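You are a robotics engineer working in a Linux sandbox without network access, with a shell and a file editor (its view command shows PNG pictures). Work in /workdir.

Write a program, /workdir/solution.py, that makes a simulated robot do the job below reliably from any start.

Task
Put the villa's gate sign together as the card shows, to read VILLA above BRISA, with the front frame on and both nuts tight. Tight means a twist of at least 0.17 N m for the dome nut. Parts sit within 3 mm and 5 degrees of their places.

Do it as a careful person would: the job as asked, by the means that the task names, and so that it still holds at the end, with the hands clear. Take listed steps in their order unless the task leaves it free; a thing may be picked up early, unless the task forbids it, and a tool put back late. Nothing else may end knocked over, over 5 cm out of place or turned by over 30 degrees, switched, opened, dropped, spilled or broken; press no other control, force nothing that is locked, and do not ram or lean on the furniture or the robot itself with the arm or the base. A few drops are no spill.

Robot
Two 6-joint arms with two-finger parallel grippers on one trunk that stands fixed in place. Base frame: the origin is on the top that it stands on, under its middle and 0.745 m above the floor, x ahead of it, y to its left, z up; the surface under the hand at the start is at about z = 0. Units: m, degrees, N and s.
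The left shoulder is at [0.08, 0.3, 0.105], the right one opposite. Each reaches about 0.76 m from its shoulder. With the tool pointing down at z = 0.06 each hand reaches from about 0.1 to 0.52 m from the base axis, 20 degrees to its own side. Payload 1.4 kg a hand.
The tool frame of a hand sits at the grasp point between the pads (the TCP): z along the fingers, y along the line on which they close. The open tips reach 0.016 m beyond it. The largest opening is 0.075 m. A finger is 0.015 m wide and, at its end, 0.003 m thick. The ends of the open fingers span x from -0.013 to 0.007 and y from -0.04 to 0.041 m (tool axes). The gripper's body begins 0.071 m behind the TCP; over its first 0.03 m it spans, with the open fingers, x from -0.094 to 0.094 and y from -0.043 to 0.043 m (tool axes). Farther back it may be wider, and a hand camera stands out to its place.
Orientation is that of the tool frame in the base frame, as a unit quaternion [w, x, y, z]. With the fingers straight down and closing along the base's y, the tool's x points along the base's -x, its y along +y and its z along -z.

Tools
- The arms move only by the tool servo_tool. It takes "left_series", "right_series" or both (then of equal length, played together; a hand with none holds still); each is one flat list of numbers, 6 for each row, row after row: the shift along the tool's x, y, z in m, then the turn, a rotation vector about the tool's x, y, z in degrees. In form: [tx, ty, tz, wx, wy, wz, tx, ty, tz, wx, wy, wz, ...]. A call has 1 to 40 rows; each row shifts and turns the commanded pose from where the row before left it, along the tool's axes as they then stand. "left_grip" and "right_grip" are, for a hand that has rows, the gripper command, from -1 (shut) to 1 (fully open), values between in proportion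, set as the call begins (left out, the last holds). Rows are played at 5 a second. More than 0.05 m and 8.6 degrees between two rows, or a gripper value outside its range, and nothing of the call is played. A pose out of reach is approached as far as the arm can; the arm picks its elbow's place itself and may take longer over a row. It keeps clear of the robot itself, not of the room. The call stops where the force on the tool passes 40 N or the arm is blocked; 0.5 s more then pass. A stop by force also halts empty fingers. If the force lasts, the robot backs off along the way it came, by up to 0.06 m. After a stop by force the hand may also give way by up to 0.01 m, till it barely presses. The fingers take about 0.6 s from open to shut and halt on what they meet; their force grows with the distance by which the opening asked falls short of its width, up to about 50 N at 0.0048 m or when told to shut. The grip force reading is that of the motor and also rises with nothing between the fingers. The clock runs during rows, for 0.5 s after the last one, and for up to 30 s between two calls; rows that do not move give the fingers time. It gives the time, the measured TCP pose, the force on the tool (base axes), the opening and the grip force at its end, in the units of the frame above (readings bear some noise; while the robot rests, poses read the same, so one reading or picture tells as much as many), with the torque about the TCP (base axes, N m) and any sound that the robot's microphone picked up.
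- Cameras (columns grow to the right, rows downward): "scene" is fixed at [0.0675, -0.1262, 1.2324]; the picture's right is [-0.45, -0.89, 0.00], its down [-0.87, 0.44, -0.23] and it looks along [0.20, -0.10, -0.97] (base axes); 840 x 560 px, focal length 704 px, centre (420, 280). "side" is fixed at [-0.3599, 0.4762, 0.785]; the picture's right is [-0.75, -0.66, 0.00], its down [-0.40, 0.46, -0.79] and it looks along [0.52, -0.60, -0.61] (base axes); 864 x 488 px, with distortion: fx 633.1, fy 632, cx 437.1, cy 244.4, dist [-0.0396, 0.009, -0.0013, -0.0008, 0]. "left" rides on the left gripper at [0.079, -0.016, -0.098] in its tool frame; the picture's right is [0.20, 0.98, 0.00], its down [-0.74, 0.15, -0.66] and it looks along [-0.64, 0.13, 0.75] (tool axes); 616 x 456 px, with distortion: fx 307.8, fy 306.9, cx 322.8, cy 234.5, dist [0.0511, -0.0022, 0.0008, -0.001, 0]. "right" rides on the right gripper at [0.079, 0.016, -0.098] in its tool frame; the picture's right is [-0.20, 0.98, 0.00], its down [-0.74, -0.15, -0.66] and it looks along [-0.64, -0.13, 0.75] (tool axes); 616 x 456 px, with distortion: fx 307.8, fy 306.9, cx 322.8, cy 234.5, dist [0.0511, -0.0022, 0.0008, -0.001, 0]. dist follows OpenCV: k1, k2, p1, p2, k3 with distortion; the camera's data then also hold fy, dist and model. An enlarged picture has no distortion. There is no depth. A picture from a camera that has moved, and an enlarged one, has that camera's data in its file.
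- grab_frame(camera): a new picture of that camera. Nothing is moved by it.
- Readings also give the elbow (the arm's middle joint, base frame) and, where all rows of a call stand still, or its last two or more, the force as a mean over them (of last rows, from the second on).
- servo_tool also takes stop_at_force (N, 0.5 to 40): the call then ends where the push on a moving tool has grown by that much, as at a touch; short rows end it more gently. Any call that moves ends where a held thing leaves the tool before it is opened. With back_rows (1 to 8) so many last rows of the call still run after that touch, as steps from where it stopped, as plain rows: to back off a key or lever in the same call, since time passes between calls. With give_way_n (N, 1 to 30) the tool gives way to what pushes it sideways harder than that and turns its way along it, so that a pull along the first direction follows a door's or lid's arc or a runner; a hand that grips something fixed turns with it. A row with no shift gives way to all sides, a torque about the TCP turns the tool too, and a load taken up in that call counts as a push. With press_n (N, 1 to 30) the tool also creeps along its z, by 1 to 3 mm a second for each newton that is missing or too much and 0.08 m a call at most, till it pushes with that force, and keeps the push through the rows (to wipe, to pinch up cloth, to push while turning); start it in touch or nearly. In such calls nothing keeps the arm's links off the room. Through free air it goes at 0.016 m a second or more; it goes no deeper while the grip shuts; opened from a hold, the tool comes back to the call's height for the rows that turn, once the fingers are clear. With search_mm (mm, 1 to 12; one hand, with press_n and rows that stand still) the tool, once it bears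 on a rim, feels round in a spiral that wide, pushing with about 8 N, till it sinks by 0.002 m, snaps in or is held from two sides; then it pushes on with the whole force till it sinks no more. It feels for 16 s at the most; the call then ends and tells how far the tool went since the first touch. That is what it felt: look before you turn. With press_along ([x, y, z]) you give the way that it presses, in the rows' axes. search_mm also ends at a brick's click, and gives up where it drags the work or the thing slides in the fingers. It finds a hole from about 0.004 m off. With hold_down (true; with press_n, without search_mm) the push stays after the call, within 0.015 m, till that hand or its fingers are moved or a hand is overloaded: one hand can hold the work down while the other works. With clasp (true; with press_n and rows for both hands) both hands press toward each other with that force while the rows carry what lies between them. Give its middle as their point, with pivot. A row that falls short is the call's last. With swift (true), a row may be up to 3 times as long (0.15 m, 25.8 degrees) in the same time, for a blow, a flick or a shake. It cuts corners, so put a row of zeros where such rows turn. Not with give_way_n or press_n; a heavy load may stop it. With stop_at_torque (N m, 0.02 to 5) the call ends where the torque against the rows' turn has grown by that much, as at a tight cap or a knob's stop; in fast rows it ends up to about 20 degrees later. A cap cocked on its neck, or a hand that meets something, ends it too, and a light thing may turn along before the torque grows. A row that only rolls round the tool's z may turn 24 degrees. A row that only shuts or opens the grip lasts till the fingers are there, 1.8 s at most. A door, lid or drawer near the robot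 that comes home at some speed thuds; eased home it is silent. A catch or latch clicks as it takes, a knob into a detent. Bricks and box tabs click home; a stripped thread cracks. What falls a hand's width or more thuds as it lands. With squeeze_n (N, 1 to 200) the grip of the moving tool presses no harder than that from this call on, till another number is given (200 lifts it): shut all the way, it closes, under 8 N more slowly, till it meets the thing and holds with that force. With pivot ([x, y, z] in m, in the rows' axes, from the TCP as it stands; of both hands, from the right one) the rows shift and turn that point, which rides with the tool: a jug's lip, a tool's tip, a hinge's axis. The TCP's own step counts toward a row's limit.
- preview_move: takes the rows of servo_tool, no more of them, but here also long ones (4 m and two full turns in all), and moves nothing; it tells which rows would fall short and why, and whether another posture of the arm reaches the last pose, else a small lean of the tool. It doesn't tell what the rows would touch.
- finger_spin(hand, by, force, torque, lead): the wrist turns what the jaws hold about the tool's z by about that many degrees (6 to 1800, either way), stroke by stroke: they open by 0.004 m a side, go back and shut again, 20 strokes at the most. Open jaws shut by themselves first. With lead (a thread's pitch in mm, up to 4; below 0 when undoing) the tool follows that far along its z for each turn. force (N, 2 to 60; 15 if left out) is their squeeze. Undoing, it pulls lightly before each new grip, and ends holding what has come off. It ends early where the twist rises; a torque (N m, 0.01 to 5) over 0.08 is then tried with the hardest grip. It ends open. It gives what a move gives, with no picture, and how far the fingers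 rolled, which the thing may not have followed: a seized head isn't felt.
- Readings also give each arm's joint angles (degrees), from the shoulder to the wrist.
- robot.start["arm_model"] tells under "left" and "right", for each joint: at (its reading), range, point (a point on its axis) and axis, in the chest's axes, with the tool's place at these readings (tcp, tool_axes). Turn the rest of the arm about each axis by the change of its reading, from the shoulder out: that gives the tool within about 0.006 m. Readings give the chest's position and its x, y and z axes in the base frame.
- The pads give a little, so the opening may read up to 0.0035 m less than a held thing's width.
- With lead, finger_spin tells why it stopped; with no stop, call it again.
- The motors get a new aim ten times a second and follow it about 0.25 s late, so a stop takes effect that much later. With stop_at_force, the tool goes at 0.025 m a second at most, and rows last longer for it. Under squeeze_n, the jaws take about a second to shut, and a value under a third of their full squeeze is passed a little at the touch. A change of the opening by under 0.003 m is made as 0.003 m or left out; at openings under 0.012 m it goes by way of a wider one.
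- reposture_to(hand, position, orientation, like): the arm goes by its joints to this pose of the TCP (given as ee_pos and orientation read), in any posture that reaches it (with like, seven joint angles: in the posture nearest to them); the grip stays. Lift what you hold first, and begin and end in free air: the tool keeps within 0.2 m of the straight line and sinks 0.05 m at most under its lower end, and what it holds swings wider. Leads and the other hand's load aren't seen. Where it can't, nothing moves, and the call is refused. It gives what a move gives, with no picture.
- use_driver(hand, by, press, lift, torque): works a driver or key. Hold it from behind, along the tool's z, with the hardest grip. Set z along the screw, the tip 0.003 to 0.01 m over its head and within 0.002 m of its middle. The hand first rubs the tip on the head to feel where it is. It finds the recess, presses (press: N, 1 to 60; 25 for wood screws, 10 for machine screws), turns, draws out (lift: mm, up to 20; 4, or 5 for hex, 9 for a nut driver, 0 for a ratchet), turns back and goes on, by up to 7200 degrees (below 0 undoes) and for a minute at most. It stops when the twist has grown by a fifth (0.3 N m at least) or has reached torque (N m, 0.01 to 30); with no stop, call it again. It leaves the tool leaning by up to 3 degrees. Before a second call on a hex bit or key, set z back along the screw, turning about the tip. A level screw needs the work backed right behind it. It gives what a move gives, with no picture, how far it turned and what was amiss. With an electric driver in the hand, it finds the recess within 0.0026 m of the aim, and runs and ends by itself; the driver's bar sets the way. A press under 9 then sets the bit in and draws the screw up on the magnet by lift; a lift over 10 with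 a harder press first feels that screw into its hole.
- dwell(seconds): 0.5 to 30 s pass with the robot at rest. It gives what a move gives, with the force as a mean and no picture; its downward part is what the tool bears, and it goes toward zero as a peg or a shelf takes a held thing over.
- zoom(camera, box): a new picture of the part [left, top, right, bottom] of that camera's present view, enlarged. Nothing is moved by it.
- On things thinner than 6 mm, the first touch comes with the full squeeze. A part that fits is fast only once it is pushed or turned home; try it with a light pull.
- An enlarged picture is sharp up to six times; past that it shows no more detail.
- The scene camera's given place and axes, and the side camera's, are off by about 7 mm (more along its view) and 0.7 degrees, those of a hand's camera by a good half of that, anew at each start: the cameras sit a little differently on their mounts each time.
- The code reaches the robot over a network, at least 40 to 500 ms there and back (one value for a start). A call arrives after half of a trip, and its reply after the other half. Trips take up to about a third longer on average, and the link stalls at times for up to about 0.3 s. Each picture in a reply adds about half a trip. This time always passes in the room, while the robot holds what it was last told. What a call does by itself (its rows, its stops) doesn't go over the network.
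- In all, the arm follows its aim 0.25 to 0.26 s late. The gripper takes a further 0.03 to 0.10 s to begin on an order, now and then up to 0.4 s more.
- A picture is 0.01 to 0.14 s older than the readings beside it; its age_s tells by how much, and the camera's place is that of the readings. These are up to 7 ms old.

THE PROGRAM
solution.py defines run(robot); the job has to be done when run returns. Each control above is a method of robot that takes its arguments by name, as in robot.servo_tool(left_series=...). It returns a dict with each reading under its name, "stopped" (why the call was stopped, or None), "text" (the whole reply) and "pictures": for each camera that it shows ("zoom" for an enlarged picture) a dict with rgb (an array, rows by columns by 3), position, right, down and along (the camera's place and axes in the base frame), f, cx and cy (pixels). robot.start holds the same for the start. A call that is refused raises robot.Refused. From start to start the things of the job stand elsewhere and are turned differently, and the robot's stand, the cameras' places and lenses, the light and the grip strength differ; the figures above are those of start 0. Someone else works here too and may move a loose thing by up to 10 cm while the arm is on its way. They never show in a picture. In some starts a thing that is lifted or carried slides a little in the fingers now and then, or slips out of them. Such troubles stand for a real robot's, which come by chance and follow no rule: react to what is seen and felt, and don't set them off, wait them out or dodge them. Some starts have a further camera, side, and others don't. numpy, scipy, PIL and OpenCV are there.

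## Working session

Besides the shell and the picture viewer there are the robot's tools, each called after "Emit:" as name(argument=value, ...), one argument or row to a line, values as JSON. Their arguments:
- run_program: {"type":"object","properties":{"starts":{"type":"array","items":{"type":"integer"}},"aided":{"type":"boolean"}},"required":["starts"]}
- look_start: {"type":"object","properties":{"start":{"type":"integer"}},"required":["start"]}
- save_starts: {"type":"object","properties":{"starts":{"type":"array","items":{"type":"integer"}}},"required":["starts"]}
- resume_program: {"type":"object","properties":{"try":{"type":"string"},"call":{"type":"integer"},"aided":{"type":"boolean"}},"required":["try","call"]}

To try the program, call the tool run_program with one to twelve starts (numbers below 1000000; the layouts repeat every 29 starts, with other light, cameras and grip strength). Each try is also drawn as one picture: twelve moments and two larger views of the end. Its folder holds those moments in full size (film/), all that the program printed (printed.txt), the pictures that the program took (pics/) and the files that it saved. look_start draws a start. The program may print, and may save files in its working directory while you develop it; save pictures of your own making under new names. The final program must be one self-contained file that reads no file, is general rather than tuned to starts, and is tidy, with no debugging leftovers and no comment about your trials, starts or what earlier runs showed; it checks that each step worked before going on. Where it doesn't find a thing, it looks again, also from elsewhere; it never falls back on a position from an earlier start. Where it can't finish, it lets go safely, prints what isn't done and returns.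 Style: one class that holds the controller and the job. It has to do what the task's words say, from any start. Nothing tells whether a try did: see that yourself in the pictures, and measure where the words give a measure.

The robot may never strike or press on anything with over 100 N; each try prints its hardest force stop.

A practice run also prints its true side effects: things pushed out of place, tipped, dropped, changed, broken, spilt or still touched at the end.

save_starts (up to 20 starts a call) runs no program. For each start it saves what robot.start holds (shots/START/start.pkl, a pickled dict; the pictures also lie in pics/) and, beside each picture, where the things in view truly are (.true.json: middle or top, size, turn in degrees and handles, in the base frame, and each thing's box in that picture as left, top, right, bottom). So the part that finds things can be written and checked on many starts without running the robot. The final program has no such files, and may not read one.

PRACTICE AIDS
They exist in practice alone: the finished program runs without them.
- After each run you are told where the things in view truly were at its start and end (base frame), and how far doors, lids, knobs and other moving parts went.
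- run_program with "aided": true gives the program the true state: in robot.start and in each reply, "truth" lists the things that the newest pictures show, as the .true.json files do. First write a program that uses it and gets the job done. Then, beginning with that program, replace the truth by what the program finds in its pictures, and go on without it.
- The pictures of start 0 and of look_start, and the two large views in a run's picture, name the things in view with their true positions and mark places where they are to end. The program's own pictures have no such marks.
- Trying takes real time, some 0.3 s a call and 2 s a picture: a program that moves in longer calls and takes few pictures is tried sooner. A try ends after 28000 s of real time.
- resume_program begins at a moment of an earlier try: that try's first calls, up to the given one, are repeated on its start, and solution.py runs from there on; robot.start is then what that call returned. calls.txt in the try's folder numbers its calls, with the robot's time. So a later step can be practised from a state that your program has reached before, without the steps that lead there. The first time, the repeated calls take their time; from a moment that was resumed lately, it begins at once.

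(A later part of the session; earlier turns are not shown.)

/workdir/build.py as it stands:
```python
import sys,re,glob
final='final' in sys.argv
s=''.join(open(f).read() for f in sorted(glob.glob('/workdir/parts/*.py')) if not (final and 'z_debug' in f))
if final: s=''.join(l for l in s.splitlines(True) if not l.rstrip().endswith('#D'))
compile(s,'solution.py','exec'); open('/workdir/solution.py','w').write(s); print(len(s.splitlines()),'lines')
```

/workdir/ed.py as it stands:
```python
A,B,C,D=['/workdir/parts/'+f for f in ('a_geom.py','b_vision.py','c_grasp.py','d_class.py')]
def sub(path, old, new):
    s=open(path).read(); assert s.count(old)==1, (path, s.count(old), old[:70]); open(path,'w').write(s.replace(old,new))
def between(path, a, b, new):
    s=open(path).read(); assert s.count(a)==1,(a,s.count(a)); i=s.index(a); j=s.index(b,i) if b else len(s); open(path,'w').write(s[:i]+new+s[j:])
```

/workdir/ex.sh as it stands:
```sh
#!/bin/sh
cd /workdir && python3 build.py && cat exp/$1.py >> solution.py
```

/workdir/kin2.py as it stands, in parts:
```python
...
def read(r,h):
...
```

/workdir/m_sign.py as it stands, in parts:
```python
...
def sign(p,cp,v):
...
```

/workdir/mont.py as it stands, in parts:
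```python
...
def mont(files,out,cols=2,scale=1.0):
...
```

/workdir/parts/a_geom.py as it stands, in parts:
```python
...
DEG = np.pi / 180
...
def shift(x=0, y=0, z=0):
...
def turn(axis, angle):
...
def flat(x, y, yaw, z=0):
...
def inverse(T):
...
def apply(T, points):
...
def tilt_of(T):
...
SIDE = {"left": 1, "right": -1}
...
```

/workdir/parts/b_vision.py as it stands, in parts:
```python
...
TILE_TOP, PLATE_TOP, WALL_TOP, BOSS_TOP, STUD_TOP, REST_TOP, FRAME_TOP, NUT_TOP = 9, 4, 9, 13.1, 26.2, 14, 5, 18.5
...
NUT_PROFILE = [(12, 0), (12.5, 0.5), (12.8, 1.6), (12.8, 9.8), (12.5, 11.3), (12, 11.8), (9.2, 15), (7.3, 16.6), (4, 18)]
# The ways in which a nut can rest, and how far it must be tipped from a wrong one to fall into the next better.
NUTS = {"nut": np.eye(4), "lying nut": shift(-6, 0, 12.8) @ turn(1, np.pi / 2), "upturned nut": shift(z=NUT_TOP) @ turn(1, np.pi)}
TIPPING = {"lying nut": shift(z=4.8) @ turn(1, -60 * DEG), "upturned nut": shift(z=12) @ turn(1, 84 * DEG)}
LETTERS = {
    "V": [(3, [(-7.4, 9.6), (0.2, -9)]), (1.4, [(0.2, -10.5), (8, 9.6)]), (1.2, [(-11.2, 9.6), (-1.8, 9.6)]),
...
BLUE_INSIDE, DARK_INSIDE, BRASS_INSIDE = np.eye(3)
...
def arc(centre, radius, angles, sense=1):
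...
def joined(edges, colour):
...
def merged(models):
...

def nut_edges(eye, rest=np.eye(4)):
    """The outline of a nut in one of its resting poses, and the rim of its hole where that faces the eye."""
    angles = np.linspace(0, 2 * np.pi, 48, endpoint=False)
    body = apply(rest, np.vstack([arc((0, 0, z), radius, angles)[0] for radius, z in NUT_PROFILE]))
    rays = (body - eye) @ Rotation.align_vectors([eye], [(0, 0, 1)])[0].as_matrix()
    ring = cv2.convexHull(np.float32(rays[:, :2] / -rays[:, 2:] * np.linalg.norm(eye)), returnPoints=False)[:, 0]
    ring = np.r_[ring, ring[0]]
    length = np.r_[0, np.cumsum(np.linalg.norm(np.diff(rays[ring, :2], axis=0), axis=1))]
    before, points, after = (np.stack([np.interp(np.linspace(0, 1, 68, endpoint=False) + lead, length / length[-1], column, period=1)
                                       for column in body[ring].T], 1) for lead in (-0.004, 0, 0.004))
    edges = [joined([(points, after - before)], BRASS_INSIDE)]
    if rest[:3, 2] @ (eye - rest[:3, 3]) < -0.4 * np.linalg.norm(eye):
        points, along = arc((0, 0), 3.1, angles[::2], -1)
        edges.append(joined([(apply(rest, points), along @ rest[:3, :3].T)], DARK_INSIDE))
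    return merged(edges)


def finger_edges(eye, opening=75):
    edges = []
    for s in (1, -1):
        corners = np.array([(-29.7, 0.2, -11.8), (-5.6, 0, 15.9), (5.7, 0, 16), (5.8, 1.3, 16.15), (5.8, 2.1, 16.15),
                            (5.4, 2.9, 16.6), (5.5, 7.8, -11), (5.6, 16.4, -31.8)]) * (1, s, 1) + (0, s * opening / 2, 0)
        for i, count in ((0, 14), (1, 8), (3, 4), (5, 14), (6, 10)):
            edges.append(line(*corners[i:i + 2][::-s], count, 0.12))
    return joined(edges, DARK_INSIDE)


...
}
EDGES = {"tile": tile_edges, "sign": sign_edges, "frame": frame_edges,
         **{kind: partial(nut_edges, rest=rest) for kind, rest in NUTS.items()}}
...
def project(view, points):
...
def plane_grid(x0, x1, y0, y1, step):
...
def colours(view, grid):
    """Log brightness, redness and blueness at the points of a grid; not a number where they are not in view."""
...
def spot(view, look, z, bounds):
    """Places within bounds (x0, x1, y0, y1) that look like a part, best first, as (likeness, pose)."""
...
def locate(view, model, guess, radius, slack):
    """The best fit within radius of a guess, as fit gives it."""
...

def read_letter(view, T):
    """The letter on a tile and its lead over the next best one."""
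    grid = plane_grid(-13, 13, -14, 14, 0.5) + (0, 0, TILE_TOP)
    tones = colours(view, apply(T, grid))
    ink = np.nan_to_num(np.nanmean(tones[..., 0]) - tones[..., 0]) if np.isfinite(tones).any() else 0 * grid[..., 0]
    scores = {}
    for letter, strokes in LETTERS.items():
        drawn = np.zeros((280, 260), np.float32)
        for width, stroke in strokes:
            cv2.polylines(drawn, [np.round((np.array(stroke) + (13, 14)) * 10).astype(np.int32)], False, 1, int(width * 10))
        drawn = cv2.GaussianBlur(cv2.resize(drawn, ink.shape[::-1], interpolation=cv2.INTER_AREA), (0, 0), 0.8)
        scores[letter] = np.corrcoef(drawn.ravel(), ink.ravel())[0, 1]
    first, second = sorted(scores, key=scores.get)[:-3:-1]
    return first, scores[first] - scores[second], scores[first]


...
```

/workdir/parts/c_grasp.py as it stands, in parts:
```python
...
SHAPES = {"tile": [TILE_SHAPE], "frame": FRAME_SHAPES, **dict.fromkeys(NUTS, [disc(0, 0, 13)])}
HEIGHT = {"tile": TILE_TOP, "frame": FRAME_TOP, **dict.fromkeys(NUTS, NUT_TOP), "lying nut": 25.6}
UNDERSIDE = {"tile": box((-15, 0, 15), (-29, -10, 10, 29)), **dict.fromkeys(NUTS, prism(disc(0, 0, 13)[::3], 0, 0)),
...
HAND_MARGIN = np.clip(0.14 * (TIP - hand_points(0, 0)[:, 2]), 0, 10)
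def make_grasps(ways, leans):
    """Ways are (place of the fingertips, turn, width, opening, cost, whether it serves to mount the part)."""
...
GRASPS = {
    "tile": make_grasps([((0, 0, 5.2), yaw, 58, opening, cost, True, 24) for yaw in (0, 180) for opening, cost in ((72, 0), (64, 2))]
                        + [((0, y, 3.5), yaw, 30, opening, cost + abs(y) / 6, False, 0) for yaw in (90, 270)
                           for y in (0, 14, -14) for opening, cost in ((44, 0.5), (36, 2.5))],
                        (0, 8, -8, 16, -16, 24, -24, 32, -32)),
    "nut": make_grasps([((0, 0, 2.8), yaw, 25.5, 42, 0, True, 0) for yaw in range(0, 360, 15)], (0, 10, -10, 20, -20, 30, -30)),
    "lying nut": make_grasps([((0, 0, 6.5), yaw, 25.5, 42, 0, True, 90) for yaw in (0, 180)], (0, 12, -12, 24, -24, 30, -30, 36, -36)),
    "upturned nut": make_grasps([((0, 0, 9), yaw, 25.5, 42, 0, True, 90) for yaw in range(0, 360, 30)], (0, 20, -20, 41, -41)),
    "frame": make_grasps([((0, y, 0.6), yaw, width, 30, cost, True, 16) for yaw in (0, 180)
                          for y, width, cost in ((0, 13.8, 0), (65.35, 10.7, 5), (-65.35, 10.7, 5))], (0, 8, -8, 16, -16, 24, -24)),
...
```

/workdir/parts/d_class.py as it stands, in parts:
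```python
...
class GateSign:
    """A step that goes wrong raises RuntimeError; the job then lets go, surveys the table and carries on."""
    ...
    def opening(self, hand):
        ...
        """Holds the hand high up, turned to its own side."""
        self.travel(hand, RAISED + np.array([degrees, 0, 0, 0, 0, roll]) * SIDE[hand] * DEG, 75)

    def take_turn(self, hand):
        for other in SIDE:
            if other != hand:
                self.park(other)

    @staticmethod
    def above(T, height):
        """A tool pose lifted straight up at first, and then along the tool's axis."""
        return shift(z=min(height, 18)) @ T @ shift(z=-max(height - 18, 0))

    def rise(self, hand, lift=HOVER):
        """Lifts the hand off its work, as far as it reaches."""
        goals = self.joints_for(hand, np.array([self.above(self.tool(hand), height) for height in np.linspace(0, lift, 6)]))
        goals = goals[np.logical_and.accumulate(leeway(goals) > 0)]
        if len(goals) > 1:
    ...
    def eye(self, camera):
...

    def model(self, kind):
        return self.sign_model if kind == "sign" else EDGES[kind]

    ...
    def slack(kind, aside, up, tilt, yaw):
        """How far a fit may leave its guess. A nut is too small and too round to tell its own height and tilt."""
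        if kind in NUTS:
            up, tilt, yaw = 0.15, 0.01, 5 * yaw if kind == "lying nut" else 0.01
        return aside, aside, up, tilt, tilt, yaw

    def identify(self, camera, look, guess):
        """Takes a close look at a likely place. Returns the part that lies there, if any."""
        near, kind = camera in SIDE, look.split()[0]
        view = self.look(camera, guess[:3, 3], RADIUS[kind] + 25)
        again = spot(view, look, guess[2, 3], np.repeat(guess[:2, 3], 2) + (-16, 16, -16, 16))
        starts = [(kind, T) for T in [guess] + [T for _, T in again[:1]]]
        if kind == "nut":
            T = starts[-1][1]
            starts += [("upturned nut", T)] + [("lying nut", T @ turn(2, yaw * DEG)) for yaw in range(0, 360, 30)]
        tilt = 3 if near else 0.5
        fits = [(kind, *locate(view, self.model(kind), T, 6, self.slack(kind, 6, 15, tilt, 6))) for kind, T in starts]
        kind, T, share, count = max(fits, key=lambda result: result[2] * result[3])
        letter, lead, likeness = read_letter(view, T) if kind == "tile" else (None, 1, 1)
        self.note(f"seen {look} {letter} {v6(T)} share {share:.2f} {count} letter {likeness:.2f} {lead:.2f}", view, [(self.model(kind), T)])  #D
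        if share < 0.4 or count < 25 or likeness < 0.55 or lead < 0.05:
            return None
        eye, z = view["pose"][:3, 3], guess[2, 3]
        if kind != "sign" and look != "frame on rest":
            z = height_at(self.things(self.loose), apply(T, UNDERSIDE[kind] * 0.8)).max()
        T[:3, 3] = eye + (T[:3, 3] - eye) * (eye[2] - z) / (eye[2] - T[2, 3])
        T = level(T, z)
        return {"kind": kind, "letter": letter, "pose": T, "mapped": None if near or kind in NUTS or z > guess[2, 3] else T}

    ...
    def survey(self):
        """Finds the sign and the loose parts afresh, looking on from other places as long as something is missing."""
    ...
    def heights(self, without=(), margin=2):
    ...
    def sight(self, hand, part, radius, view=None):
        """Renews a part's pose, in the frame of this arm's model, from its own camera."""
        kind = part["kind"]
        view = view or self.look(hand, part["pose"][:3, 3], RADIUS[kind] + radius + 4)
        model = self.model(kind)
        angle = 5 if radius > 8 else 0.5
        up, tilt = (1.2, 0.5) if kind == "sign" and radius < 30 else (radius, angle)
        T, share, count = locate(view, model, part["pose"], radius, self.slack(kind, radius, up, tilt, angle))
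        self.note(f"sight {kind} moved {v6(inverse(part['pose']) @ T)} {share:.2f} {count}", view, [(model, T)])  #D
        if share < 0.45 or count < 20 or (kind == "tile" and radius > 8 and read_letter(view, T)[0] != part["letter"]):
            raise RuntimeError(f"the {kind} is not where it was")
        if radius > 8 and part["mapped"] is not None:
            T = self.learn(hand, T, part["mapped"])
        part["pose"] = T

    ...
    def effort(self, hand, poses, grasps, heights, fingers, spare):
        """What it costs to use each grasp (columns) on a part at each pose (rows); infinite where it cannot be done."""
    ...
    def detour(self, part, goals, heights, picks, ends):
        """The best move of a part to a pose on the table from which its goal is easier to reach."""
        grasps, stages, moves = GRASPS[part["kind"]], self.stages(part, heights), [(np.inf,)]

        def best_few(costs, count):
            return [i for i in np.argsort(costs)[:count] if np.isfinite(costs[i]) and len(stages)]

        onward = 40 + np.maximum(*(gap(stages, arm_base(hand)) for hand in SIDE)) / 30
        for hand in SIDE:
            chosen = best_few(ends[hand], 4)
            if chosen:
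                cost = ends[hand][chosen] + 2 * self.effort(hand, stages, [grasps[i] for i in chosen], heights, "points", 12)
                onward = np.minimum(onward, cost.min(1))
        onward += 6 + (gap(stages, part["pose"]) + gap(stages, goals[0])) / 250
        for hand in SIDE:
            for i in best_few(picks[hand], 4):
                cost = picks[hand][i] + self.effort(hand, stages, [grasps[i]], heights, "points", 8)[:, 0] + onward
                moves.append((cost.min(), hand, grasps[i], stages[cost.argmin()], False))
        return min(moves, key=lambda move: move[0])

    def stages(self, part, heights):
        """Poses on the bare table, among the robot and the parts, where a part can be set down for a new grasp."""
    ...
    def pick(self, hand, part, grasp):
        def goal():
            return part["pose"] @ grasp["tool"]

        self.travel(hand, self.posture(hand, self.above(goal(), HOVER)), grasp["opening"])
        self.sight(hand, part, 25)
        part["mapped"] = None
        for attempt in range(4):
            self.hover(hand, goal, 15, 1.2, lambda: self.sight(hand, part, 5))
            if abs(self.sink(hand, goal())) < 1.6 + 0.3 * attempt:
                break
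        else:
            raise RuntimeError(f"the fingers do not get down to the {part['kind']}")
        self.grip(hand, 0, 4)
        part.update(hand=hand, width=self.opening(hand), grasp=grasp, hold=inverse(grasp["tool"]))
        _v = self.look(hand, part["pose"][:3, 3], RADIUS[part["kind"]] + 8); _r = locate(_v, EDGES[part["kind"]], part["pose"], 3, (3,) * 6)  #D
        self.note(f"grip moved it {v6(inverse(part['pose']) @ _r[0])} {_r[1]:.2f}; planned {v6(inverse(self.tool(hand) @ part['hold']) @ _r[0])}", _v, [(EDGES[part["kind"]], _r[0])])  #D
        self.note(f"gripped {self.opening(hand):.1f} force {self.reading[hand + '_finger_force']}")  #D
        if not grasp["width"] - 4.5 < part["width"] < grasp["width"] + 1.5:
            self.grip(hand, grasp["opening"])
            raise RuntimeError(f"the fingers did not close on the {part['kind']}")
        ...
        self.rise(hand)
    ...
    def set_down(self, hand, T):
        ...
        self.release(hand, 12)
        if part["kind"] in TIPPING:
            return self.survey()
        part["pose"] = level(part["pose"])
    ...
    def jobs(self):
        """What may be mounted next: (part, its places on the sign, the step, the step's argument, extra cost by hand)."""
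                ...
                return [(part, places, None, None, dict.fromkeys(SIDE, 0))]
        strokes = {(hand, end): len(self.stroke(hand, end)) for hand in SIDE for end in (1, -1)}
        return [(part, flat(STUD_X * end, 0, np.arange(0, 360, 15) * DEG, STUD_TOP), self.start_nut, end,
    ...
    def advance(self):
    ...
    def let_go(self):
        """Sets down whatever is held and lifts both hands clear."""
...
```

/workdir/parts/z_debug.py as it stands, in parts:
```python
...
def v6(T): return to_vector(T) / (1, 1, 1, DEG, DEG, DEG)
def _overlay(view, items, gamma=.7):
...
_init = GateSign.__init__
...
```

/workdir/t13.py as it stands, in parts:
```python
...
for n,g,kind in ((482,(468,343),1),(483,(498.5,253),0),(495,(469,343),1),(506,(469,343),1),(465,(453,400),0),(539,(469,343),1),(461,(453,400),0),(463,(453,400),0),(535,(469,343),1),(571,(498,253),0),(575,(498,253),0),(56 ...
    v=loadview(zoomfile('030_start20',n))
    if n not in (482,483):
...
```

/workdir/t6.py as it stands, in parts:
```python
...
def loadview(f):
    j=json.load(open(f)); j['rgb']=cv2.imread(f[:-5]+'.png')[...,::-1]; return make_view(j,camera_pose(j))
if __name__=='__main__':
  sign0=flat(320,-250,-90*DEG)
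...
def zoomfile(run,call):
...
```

View /workdir/view/a.png

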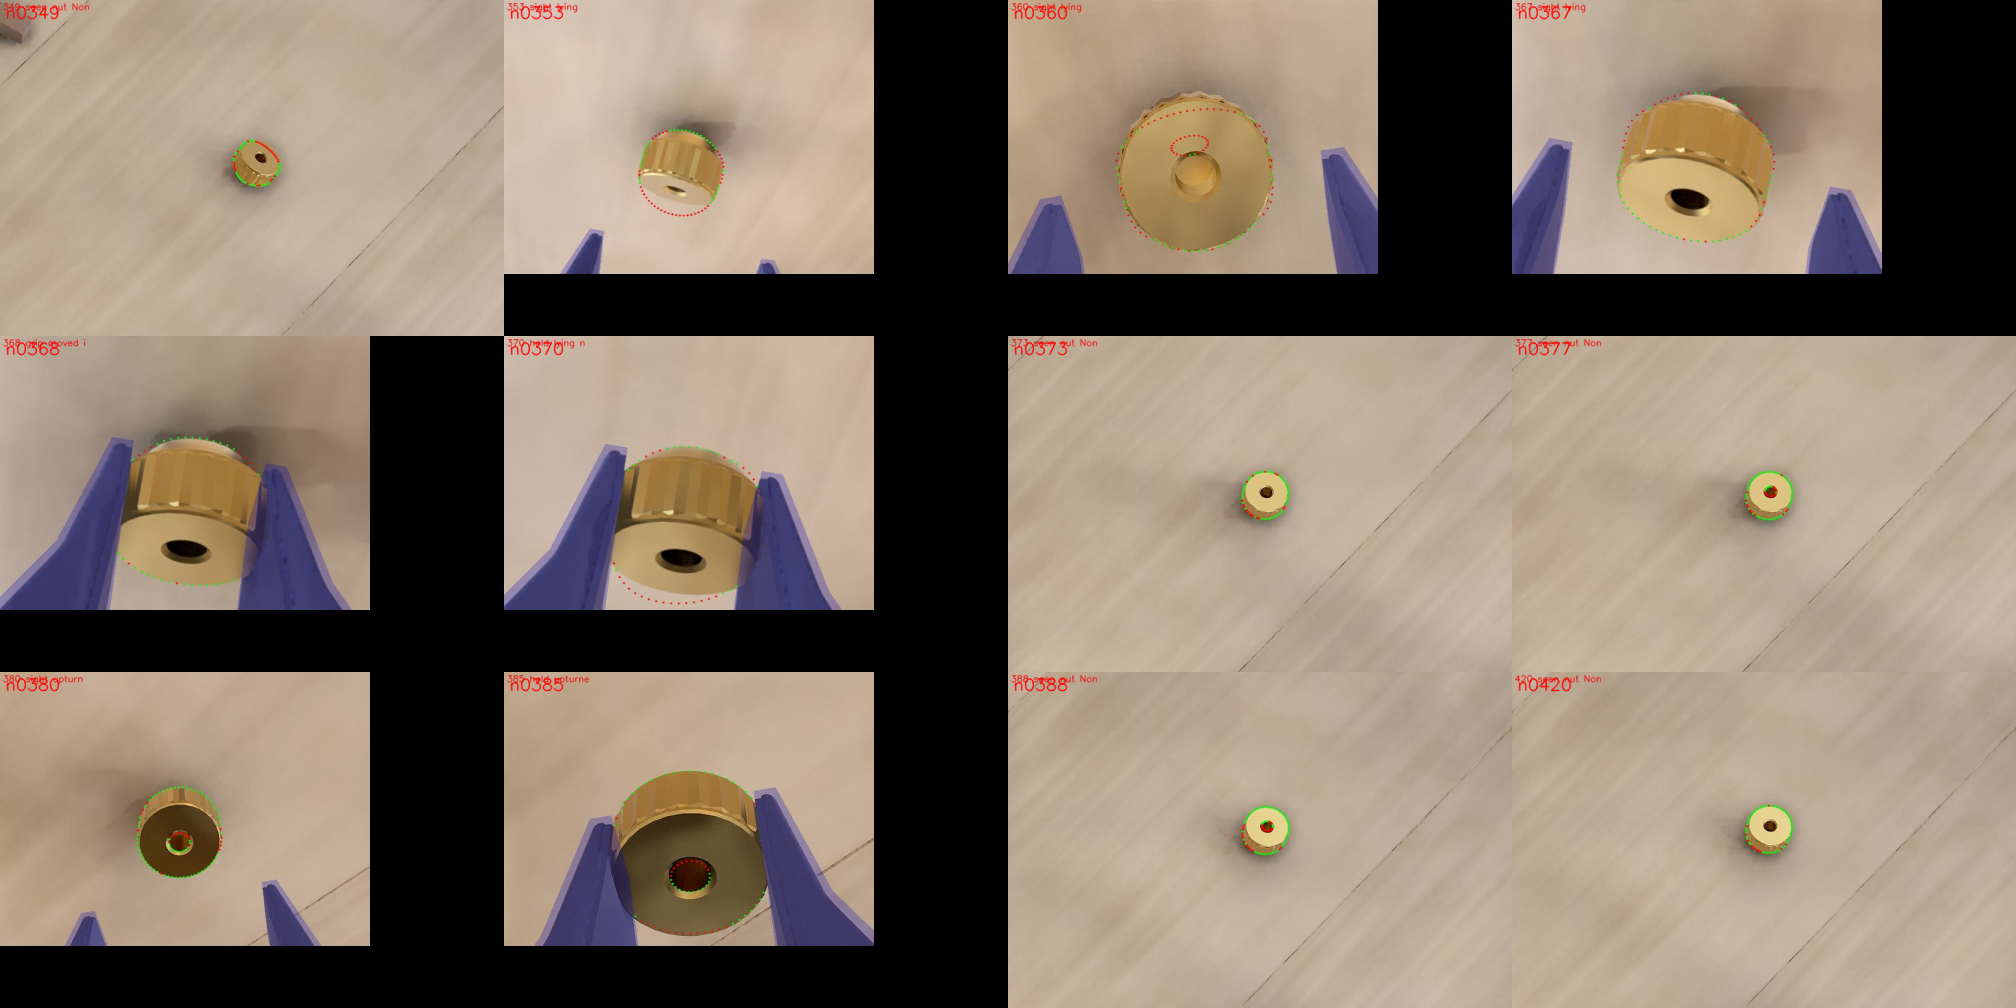

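```bash
cd /workdir && python3 build.py && cat offline.py | head -30; cat > t14.py <<'EOF'
from t6 import *
import pickle
def load(run,n):
    g=GateSign.__new__(GateSign)
    class R: pass
    r=R(); r.start=pickle.load(open(f'runs/{run}/first.pkl','rb')); S._init(g,r)
    g.__dict__.update(pickle.load(open(f'runs/{run}/state{n:04d}.pkl','rb')))
    s=cv2.imdecode(g.scenery,-1).astype(np.float32); s[s==999]=np.nan; g.scenery=s; g.note=lambda *a,**k:0; g.trace=lambda *a:0
    return g
if __name__=='__main__':
  g=load('035_start20',611); part=g.loose[1]; g.avoided=[]
  (part,places,_,_,extra),=g.jobs(); goals=g.sign['pose']@places; H=g.heights([part]); G=GRASPS[part['kind']]
  for hand in SIDE:
    print(hand, g.effort(hand,part['pose'][None],G,H,'points',4)[0].reshape(-1,5).T)
    print(g.effort(hand,goals,G,H,'closed',4).min(0).reshape(-1,5).T)
  for lean in (35,41,45,-35,-41,-45,-48):
    gr=make_grasps([((0,0,9),0,25.5,42,0,True,90)],[lean])[0]; P=apply(gr['tool'],gr['points']); i=(P[:,2]-HAND_MARGIN).argmin(); print(lean,P[i,2],gr['points'][i])
  for n,yaw in ((523,93),(529,93),(541,93),(543,93),(556,93),(558,93),(584,0),(611,0),(691,0),(589,0),(591,0)):
    v=loadview(zoomfile('035_start20',n)); g0=(244,-54) if yaw else (226,-97) if n>600 else (224,-35)
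    g0=spot(v,'nut',0,np.repeat(g0,2)+(-50,50,-50,50))[0][1][:2,3]; res=[]
    for tilt in (110,120,130,140,150) if yaw else (180,):
        T=turn(1,tilt*DEG)@shift(z=-8); rest=shift(z=12)@T
        T,sh,c=locate(v,partial(nut_edges,rest=rest),flat(*g0,yaw*DEG),6,(6,6,10,3,10,30 if yaw else .01))
        res.append((c,sh,np.arccos((T@rest)[2,2])/DEG,(T@rest)[2,3]))
    print(n,np.array(max(res)))
EOF
python3 t14.py 2>&1 | head -60
```

```text
1635 lines
import sys,pickle,time; sys.path.insert(0,'/workdir')
from solution import *; import solution
from tools_plot import things
class R: pass
def make(s):
    r=R(); r.start=pickle.load(open(f'/workdir/shots/{s}/start.pkl','rb')); g=GateSign.__new__(GateSign); solution._init(g,r); g.note=g.trace=lambda *a,**k:None
    th=things(s); v=make_view(r.start['pictures']['scene'],camera_pose(r.start['pictures']['scene']))
    sg=[x for x in th if x['name']=='sign back']
    S=flat(sg[0]['centre'][0]*1000-14,sg[0]['centre'][1]*1000,-90*DEG) if sg else spot(v,'sign',0,(200,450,-400,400))[0][1]
    g.sign=dict(kind='sign',letter=None,pose=S,mapped=S); g.scenery[:]=0; g.sign_found=True; letters=iter(np.random.default_rng(s).permutation(list('VILLABRISA')))
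    for x in th:
        k={'letter tile':'tile','dome nut':'nut','front frame':'frame'}.get(x['name']); T=flat(x['centre'][0]*1000,x['centre'][1]*1000,x['yaw']*DEG*(k!='nut'),14*(k=='frame'))
        if k: g.loose.append(dict(kind=k,letter=next(letters) if k=="tile" else None,pose=T,mapped=T)); g.ground.append(T[:2,3]); g.rest=T if k=="frame" else g.rest
    for y,rad in ((500,53),(-520,47)): paint(g.scenery,flat(420,S[1,3]+y,0),disc(0,0,rad+15),POT_TOP,0)
    return g
if __name__=='__main__':
  for s in map(int,sys.argv[1:]):
    g=make(s); out=[]; t=time.time()
    for _ in range(24):
        if len(g.nuts)==2: break
        try: move,part,finish,where=g.next_move()
        except RuntimeError as e: out.append(str(e)); break
        if not np.isfinite(move[0]): out.append(f"FAIL {part['kind']} {v6(part['pose'])[[0,1,5]]}"); break
        c,h,gr,T,fin=move; out.append(f"{part['kind'][0]}{h[0].upper()}{c:.0f}"+('' if fin else '>'))
        if c>45 and out[-2:-1]==out[-1:]: out.append(f"STUCK {v6(part['pose'])[[0,1,5]]}"); break
        if not fin: part['pose']=T; continue
        g.loose=[p for p in g.loose if p is not part]
        if part['kind']=='tile': g.tiles[where]=g.slot_pose(where)
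        elif part['kind']=='frame': g.frame=T
        else: g.nuts[where]=True
left [[0.76 0.63  inf  inf  inf  inf 0.86 0.7  0.88 1.08 1.13 0.96]
 [0.46 1.05  inf  inf  inf  inf  inf 0.6  0.39 0.35 0.35 0.37]
 [ inf 0.56  inf  inf  inf  inf 0.54 1.35  inf  inf  inf  inf]
 [0.37  inf  inf  inf  inf  inf  inf 0.69 0.3  0.25 0.24 0.27]
 [ inf 0.65  inf  inf  inf  inf  inf  inf  inf  inf  inf  inf]]
[[ inf  inf  inf  inf  inf  inf  inf  inf  inf  inf  inf  inf]
 [ inf  inf  inf  inf  inf  inf  inf  inf  inf  inf  inf  inf]
 [ inf  inf  inf  inf  inf  inf  inf  inf  inf  inf  inf  inf]
 [0.38  inf  inf  inf  inf  inf  inf  inf  inf  inf  inf  inf]
 [ inf  inf  inf  inf  inf  inf 0.25  inf  inf  inf  inf  inf]]
right [[ 0.45  0.45  0.45  0.45  0.45  0.44   inf   inf   inf   inf  0.86  0.44]
 [ 0.33  0.29  0.3   0.29  0.37  0.85   inf   inf   inf   inf   inf  0.46]
 [ 0.89  1.6   1.97  1.24  0.7   0.45  4.65   inf   inf   inf  0.43  0.53]
 [ 4.38 17.06 20.06 12.5   0.43   inf   inf   inf   inf   inf   inf  1.68]
 [  inf   inf   inf   inf   inf   inf   inf   inf   inf   inf   inf  0.91]]
[[ inf  inf  inf  inf  inf  inf  inf  inf  inf  inf  inf  inf]
 [ inf  inf  inf  inf  inf  inf  inf  inf  inf  inf  inf  inf]
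 [ inf  inf  inf  inf  inf  inf  inf  inf  inf  inf  inf  inf]
 [0.33  inf  inf  inf  inf  inf  inf  inf  inf  inf  inf  inf]
 [ inf  inf  inf  inf  inf  inf 0.25  inf  inf  inf  inf  inf]]
35 7.566058909122383 [ 6.   15.35 16.  ]
41 7.35985242752373 [ 6.   15.35 16.  ]
45 13.59619407771255 [ 95. -30. -82.]
-35 7.566058909122386 [-6.   15.35 16.  ]
-41 14.531681775517503 [-94. -44. -70.]
-45 5.818019484660567 [-94. -44. -70.]
-48 -0.7093745588423523 [-94. -44. -70.]
Traceback (most recent call last):
  File "/workdir/t14.py", line 19, in <module>
    v=loadview(zoomfile('035_start20',n)); g0=(244,-54) if yaw else (226,-97) if n>600 else (224,-35)
               ~~~~~~~~^^^^^^^^^^^^^^^^^
  File "/workdir/t6.py", line 30, in zoomfile
    return sorted(glob.glob(f'runs/{run}/pics/*_zoom.json'),key=lambda f:int(f.split('/')[-1].split('_')[0]))[calls.index(call)]
           ~~~~~~~~~~~~~~~~~~~~~~~~~~~~~~~~~~~~~~~~~~~~~~~~~~~~~~~~~~~~~~~~~~~~~~~~~~~~~~~~~~~~~~~~~~~~~~~~~~^^^^^^^^^^^^^^^^^^^
IndexError: list index out of range
```

```bash
cd /workdir && sed -i 's/\[calls.index(call)\]/[calls.index(call)-len(calls)]/' t6.py && python3 t14.py 2>&1 | tail -11
```

```text
523 [ 85.     0.92 160.23   5.58]
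529 [ 55.     0.81 128.    27.14]
541 [ 68.     0.74 145.27  19.89]
543 [ 67.     0.73 147.01  19.05]
556 [ 76.     0.83 163.47  20.95]
558 [ 51.     0.55 162.76  21.31]
584 [ 73.     0.79 174.14  32.72]
611 [ 61.     0.66 176.17  30.64]
691 [ 72.     0.78 175.14  31.6 ]
589 [ 67.     0.73 177.09  21.61]
591 [ 74.     0.8  176.03  21.97]
```

```bash
cd /workdir && cat > /tmp/e.py <<'EOF'
from ed import *
between(B, "# The ways in which a nut can rest", "LETTERS = {", '''NUTS, KNURL, BELLY = ("nut", "toppled nut"), 6, 12.7
''')
between(B, "def nut_edges(eye, rest=np.eye(4)):", "def finger_edges", '''def toppled(tilt):
    """A nut on its side or its dome. The middle of its knurl is then always about equally high."""
    return shift(z=BELLY) @ turn(1, tilt) @ shift(z=-KNURL) if tilt else np.eye(4)


def nut_edges(eye, tilt=0):
    """The outline of a nut, and the rim of its hole where that faces the eye."""
    rest, angles = toppled(tilt), np.linspace(0, 2 * np.pi, 48, endpoint=False)
    body = apply(rest, np.vstack([arc((0, 0, z), radius, angles)[0] for radius, z in NUT_PROFILE]))
    rays = (body - eye) @ Rotation.align_vectors([eye], [(0, 0, 1)])[0].as_matrix()
    ring = cv2.convexHull(np.float32(rays[:, :2] / rays[:, 2:] * np.linalg.norm(eye)), returnPoints=False)[:, 0]
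    length = np.cumsum(np.linalg.norm(rays[ring, :2] - np.roll(rays[ring, :2], 1, 0), axis=1))
    marks = np.linspace(0, length[-1], 68, endpoint=False) + np.array([[-0.3], [0], [0.3]])
    before, points, after = np.stack([np.interp(marks, length, column, period=length[-1]) for column in body[ring].T], -1)
    edges = [joined([(points, after - before)], BRASS_INSIDE)]
    if rest[:3, 2] @ eye < -0.4 * np.linalg.norm(eye):
        points, along = arc((0, 0, 0.5), 3, angles[::2], -1)
        edges.append(joined([(apply(rest, points), along @ rest[:3, :3].T)], DARK_INSIDE))
    return merged(edges)


''')
between(B, 'EDGES = {"tile"', 'FACE = ', '''EDGES = {"tile": tile_edges, "nut": nut_edges, "frame": frame_edges}
''')
sub(B, '''def read_letter(view, T):''', '''def locate_toppled(view, guess):
    """The best fit of a nut that is not upright, as locate gives it, with its tilt and how dark its hole is."""
    fits = [locate(view, nut_edges, guess @ turn(2, yaw * DEG) @ toppled(tilt * DEG), 6, (4, 4, 4, 20, 20, 0.01))
            for tilt in (90, 130, 165) for yaw in range(0, 360, 45)]
    T, share, count = max(fits, key=lambda result: result[1] * result[2])
    face = plane_grid(-7, 7, -7, 7, 1)
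    light, radii = colours(view, apply(T, face))[..., 0], np.linalg.norm(face, axis=-1)
    tilt, yaw = np.arccos(T[2, 2]), np.arctan2(T[1, 2], T[0, 2])
    x, y, z = apply(T, [(0, 0, KNURL)])[0]
    return flat(x, y, yaw, z - BELLY), share, count, tilt, np.median(light[radii > 4.5]) - np.median(light[radii < 2.2])


def read_letter(view, T):''')
sub(C, '''**dict.fromkeys(NUTS, NUT_TOP), "lying nut": 25.6}''', '''"nut": NUT_TOP, "toppled nut": 2 * BELLY}''')
between(C, '''    "lying nut": make_grasps(''', '''    "frame": make_grasps(''', '''    "toppled nut": make_grasps([((0, 0, 7.5), yaw, 25.5, 42, 0, True, 90) for yaw in (0, 180)],
                               (0, 12, -12, 22, -22, 30, -30, 36, -36, 41, -41, 44, -43)),
''')
between(D, '''    def model(self, kind):''', '''    @staticmethod
    def slack(''', '''    def model(self, part):
        if part["kind"] == "toppled nut":
            return partial(nut_edges, tilt=part["tilt"])
        return EDGES.get(part["kind"], self.sign_model)

''')
sub(D, '''5 * yaw if kind == "lying nut" else 0.01''', '''0.01 if kind == "nut" else yaw''')
between(D, '''        starts = [(kind, T) for T in''', '''        if share < 0.4 or count < 25''', '''        model, slack = self.model({"kind": kind}), self.slack(kind, 6, 15, 3 if near else 0.5, 6)
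        T, share, count = max((locate(view, model, start, 6, slack) for start in [guess] + [T for _, T in again[:1]]),
                              key=lambda result: result[2])
        tilt = 0
        if kind == "nut":
            *other, tilt, hole = locate_toppled(view, T)
            self.trace(f"upright {share:.2f} {count} toppled {other[1]:.2f} {other[2]} tilt {tilt / DEG:.0f} hole {hole:.2f}")  #D
            if tilt > 70 * DEG and other[1] * other[2] > share * count * (0.7 if hole > 0.3 else 1.6):
                kind, (T, share, count) = "toppled nut", other
                model = self.model({"kind": kind, "tilt": tilt})  #D
        letter, lead, likeness = read_letter(view, T) if kind == "tile" else (None, 1, 1)
        self.note(f"seen {look} {letter} {v6(T)} share {share:.2f} {count} letter {likeness:.2f} {lead:.2f}", view, [(model, T)])  #D
''')
sub(D, '''return {"kind": kind, "letter": letter, "pose": T, "mapped"''', '''return {"kind": kind, "letter": letter, "tilt": tilt, "pose": T, "mapped"''')
sub(D, "model = self.model(kind)\n", "model = self.model(part)\n")
s=open(D).read()
s=s.replace('EDGES[part["kind"]], part["pose"], 3','self.model(part), part["pose"], 3').replace('[(EDGES[part["kind"]], _r[0])]','[(self.model(part), _r[0])]')
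s=s.replace('''        kind = part["kind"]
        if self.opening(hand) < part["width"] - 3:''','''        kind, model = part["kind"], self.model(part)
        if self.opening(hand) < part["width"] - 3:''').replace('EDGES[kind]','model')
open(D,'w').write(s)
sub(D, '''        if part["kind"] in TIPPING:
            return self.survey()''', '''        if tilt_of(T) > DEG:
            return self.survey()''')
between(D, '''            if part["kind"] in TIPPING:
''', '''        strokes = {(hand, end)''', '''            if part["kind"] == "toppled nut":
                angle = 60 * DEG if part["tilt"] < 105 * DEG else min(part["tilt"] - 90 * DEG, 86 * DEG)
                tipped = self.stages(part, self.heights([part]))[::7] @ shift(z=BELLY) @ turn(1, -angle) @ shift(z=-BELLY)
                return [(part, inverse(self.sign["pose"]) @ tipped, None, None, dict.fromkeys(SIDE, 0))]
''')
sub(D, '''                cost = ends[hand][chosen] + 2 * self.effort(hand, stages, [grasps[i] for i in chosen], heights, "points", 12)
                onward = np.minimum(onward, cost.min(1))''', '''                cost = 2 * self.effort(hand, stages, [grasps[i] for i in chosen], heights, "points", 12)
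                onward = np.minimum(onward, (cost + [ends[hand][i] + grasps[i]["cost"] for i in chosen]).min(1))''')
EOF
PYTHONPATH=. python3 /tmp/e.py; python3 build.py; cat > t15.py <<'EOF'
from t6 import *
from mont import mont
import time
ims=[]
L=[('030_start20',n,g) for n,g in ((482,(468,343)),(483,(498.5,253)),(495,(469,343)),(506,(469,343)),(465,(453,400)),(539,(469,343)),(461,(453,400)))]
L+=[('035_start20',n,(244,-54)) for n in (523,529,541,556)]+[('035_start20',n,(226,-37)) for n in (580,584,589)]+[('035_start20',n,(226,-97)) for n in (611,639,666,691)]
for run,n,g in L:
    v=loadview(zoomfile(run,n)); g=spot(v,'nut',0,np.repeat(g,2)+(-40,40,-40,40))[0][1]; t=time.time()
    T,sh,c=locate(v,nut_edges,g,6,(6,6,.15 if v['pose'][2,3]>600 else 5,.01,.01,.01)); U,s2,c2,tilt,hole=locate_toppled(v,T)
    print(run,n,f'{time.time()-t:.1f}s up {sh:.2f} {c} top {s2:.2f} {c2} ratio {s2*c2/sh/c:.2f} tilt {tilt/DEG:.0f} hole {hole:.2f}',S.v6(U))
    im=S._overlay(v,[(partial(nut_edges,tilt=tilt),U)]); uv,d=project(v,apply(U,[(0,0,10)])); r=int(20*v['f']/d[0])
    ims.append(cv2.resize(cv2.getRectSubPix(im,(2*r,2*r),tuple(map(float,uv[0]))),(280,280),interpolation=cv2.INTER_CUBIC))
mont(ims,'view/a.png',6,1)
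EOF
python3 t15.py 2>&1 | head -30
```

```text
1654 lines
030_start20 482 0.8s up 0.46 31 top 0.87 59 ratio 3.62 tilt 93 hole -0.07 [466.15 344.78  -2.08   0.     0.   110.01]
030_start20 483 0.8s up 0.93 63 top 0.79 73 ratio 0.99 tilt 136 hole 0.02 [496.93 254.16  -2.72   0.     0.   -25.71]
030_start20 495 0.8s up 0.37 25 top 0.78 53 ratio 4.49 tilt 92 hole -0.02 [461.8  352.98   0.63   0.     0.   110.31]
030_start20 506 0.8s up 0.41 28 top 0.80 74 ratio 5.16 tilt 90 hole 0.73 [468.97 363.22   1.05   0.     0.   109.66]
030_start20 465 0.9s up 0.63 43 top 0.65 60 ratio 1.44 tilt 139 hole 0.17 [446.84 411.69  -1.14   0.     0.   -69.12]
030_start20 539 0.8s up 0.35 24 top 0.71 48 ratio 4.00 tilt 93 hole -0.05 [472.33 351.83   8.92   0.     0.   107.6 ]
030_start20 461 0.8s up 0.79 54 top 0.57 52 ratio 0.69 tilt 173 hole 0.28 [448.83 410.13  -4.04   0.     0.    -4.49]
035_start20 523 0.5s up 0.44 30 top 0.91 84 ratio 5.79 tilt 157 hole 0.82 [245.82 -57.05  -6.63   0.     0.    75.35]
035_start20 529 0.8s up 0.29 20 top 0.84 57 ratio 8.12 tilt 163 hole 0.38 [226.77 -66.08  10.07   0.     0.    70.06]
035_start20 541 0.8s up 0.75 51 top 0.73 67 ratio 1.28 tilt 145 hole 0.10 [232.27 -31.47   1.36   0.     0.    73.52]
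035_start20 556 0.5s up 0.38 26 top 0.91 84 ratio 7.71 tilt 162 hole 0.86 [225.27 -66.55   2.81   0.     0.    70.65]
035_start20 580 0.8s up 0.76 52 top 0.74 68 ratio 1.26 tilt 179 hole 0.82 [223.08 -32.07   6.04   0.     0.    12.54]
035_start20 584 0.8s up 0.78 53 top 0.74 68 ratio 1.22 tilt 173 hole 0.83 [223.03 -32.31   5.82   0.     0.   -85.23]
035_start20 589 0.8s up 0.57 39 top 0.79 73 ratio 2.59 tilt 176 hole 0.11 [212.12 -14.26   3.82   0.     0.    19.82]
035_start20 611 0.8s up 0.74 50 top 0.68 63 ratio 1.17 tilt 172 hole 0.86 [224.58 -94.19   5.99   0.     0.   -80.22]
035_start20 639 0.8s up 0.75 51 top 0.72 66 ratio 1.24 tilt 178 hole 0.92 [225.07 -93.53   5.19   0.     0.   -74.63]
035_start20 666 0.8s up 0.84 57 top 0.76 70 ratio 1.11 tilt 177 hole 0.89 [ 226.44  -95.85    2.19   -0.     -0.   -118.87]
035_start20 691 0.8s up 0.79 54 top 0.75 69 ratio 1.21 tilt 179 hole 0.90 [225.96 -95.62   3.32   0.     0.   -63.2 ]
```

View /workdir/view/a.png

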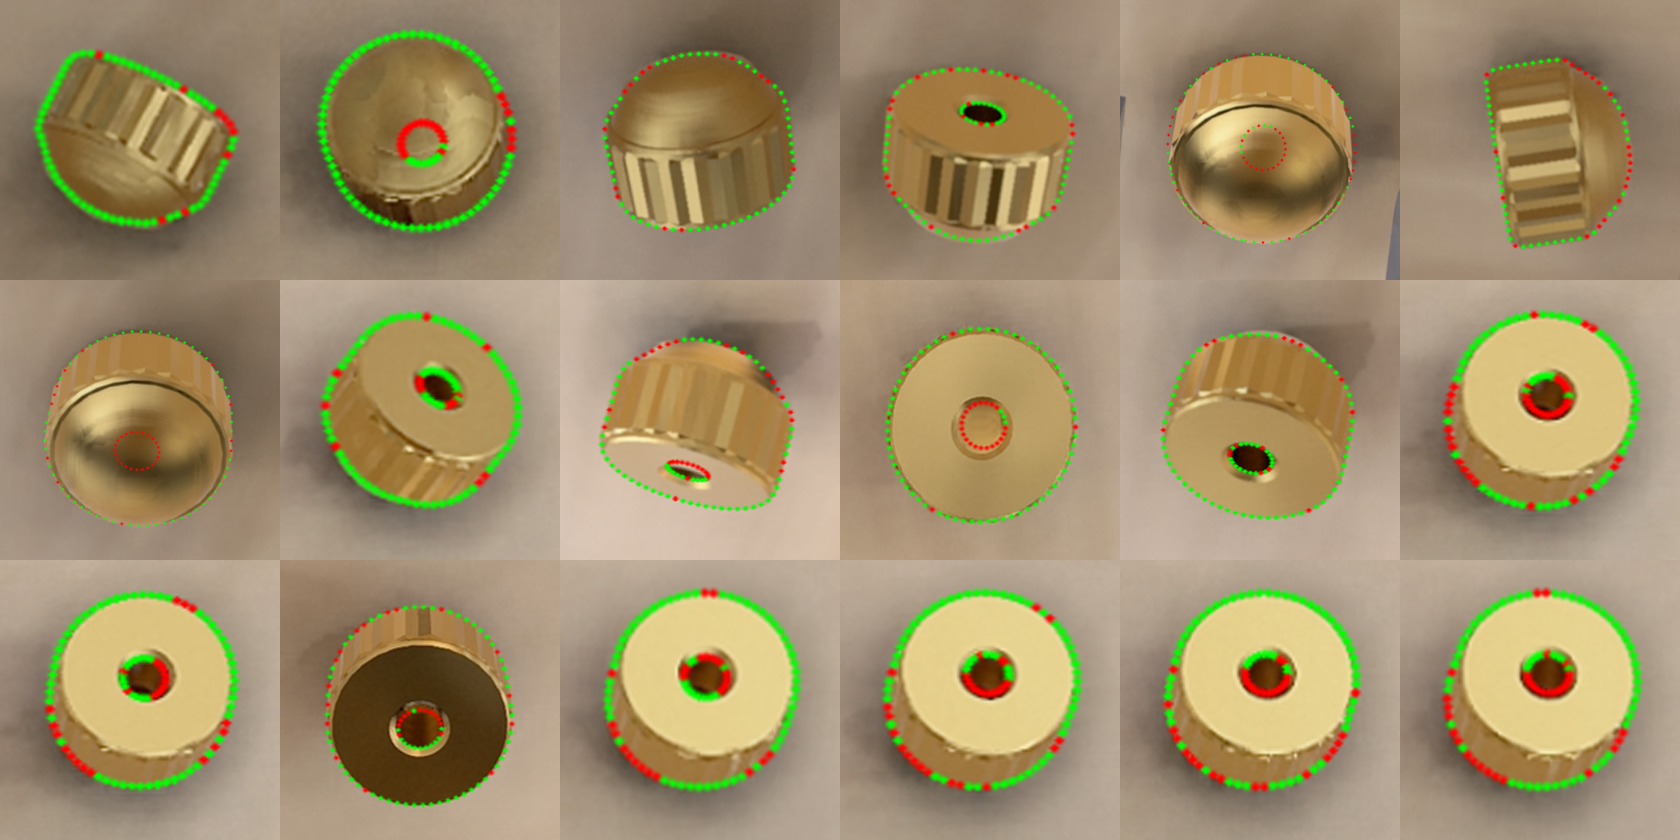

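```bash
cd /workdir && cat > /tmp/e.py <<'EOF'
from ed import *
sub(D, "(0.7 if hole > 0.3 else 1.6)", "(0.7 if hole > 0.45 else 2)")
EOF
PYTHONPATH=. python3 /tmp/e.py; cat > exp/x13.py <<'EOF'

def run(robot):
    g = GateSign(robot); del g.survey; g.verbose = True; g.avoided = []
    def show(): print([(p['kind'], np.round(v6(p['pose'])[[0, 1, 5]]), round(p['tilt']/DEG)) for p in g.loose])
    g.survey(); show()
    for _ in range(8):
        try: g.advance()
        except RuntimeError as e: print('trouble', e); g.let_go(); g.survey()
        show()
        if all(p['kind'] == 'nut' for p in g.loose): break
EOF
./ex.sh x13; echo "/workdir/runs/035_start20 611" > resume.txt; grep -n "^61[01] " runs/035_start20/calls.txt
```

```text
1654 lines
610:610 896.1 s zoom
611:611 896.7 s zoom
```

Emit:
resume_program(
  try="035_start20",
  call=611,
)

```text
start 20: the program ran to its end; ended at 1070 s after 99 calls; force stops 0; side effects: none; picture: runs/036_start20/film.png
truly, at the start (base frame, m): letter tile middle [0.327, -0.06, 0.005], turned 153.0 degrees; letter tile middle [0.157, 0.291, 0.005], turned -175.0 degrees; letter tile middle [0.265, -0.142, 0.005], turned 1.0 degrees; letter tile middle [0.277, 0.485, 0.005], turned -10.0 degrees; letter tile middle [0.222, -0.045, 0.005], turned -104.0 degrees; letter tile middle [0.385, 0.51, 0.005], turned 53.0 degrees; letter tile middle [0.102, 0.115, 0.005], turned -132.0 degrees; letter tile middle [0.151, 0.198, 0.005], turned -118.0 degrees; letter tile middle [0.488, 0.35, 0.005], turned 97.0 degrees; letter tile middle [0.079, 0.491, 0.005], turned 129.0 degrees; front frame middle [0.482, -0.057, 0.017], turned -79.0 degrees; dome nut middle [0.495, 0.264, 0.009], turned -40.0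 degrees; dome nut middle [0.45, 0.411, 0.009], turned -106.0 degrees; clay flower pot middle [0.405, -0.27, 0.038], turned -90.0 degrees; sign back middle [0.334, 0.25, 0.013], turned -90.0 degrees; frame rest middle [0.482, -0.057, 0.007], turned -79.0 degrees
truly, at the end (base frame, m): letter tile middle [0.354, 0.311, 0.009], turned -90.0 degrees; letter tile middle [0.287, 0.25, 0.009], turned -90.0 degrees; letter tile middle [0.354, 0.249, 0.009], turned -90.0 degrees; letter tile middle [0.354, 0.219, 0.009], turned -90.0 degrees; letter tile middle [0.354, 0.189, 0.009], turned -90.0 degrees; letter tile middle [0.286, 0.311, 0.009], turned -90.0 degrees; letter tile middle [0.287, 0.281, 0.009], turned -90.0 degrees; letter tile middle [0.354, 0.279, 0.009], turned -90.0 degrees; letter tile middle [0.286, 0.219, 0.009], turned -90.0 degrees; letter tile middle [0.286, 0.189, 0.009], turned -90.0 degrees; front frame middle [0.32, 0.25, 0.016], turned -90.0 degrees; dome nut middle [0.495, 0.264, 0.009], turned -40.0 degrees; dome nut middle [0.228, -0.101, 0.009], turned -134.0 degrees
[('toppled nut', array([ 214.,    2., -125.]), 155), ('nut', array([498., 253.,  -0.]), 46)]
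== toppled nut None at [ 214.    2.    0. -125.] right cost 7.3 grasp 25.5 3.4 to None
[('toppled nut', array([265., -73., 125.]), 139), ('nut', array([498., 253.,  -0.]), 44)]
== toppled nut None at [265. -73.   0. 125.] left cost 2.8 grasp 25.5 1.0 to None
[('toppled nut', array([265., -73., 125.]), 139), ('nut', array([498., 253.,  -0.]), 44)]
== toppled nut None at [265. -73.   0. 125.] right cost 2.8 grasp 25.5 1.0 to None
trouble the toppled nut is not where it was
[('toppled nut', array([265., -73., 125.]), 139), ('nut', array([498., 253.,  -0.]), 136)]
== toppled nut None at [265. -73.   0. 125.] right cost 3.3 grasp 25.5 1.0 to None
trouble the toppled nut is not where it was
[('toppled nut', array([265., -73., 125.]), 139), ('nut', array([498., 253.,  -0.]), 45)]
== toppled nut None at [265. -73.   0. 125.] left cost 7.4 grasp 25.5 3.4 to None
[('toppled nut', array([265., -73., 125.]), 139), ('nut', array([498., 253.,  -0.]), 45)]
== toppled nut None at [265. -73.   0. 125.] right cost 7.7 grasp 25.5 3.4 to None
trouble the toppled nut is not where it was
[('toppled nut', array([265., -73., 125.]), 139), ('nut', array([498., 253.,  -0.]), 44)]
== toppled nut None at [265. -73.   0. 125.] right cost 9.8 grasp 25.5 3.4 to None
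[('nut', array([ 234., -110.,    0.]), 123), ('nut', array([498., 253.,  -0.]), 44)]
```

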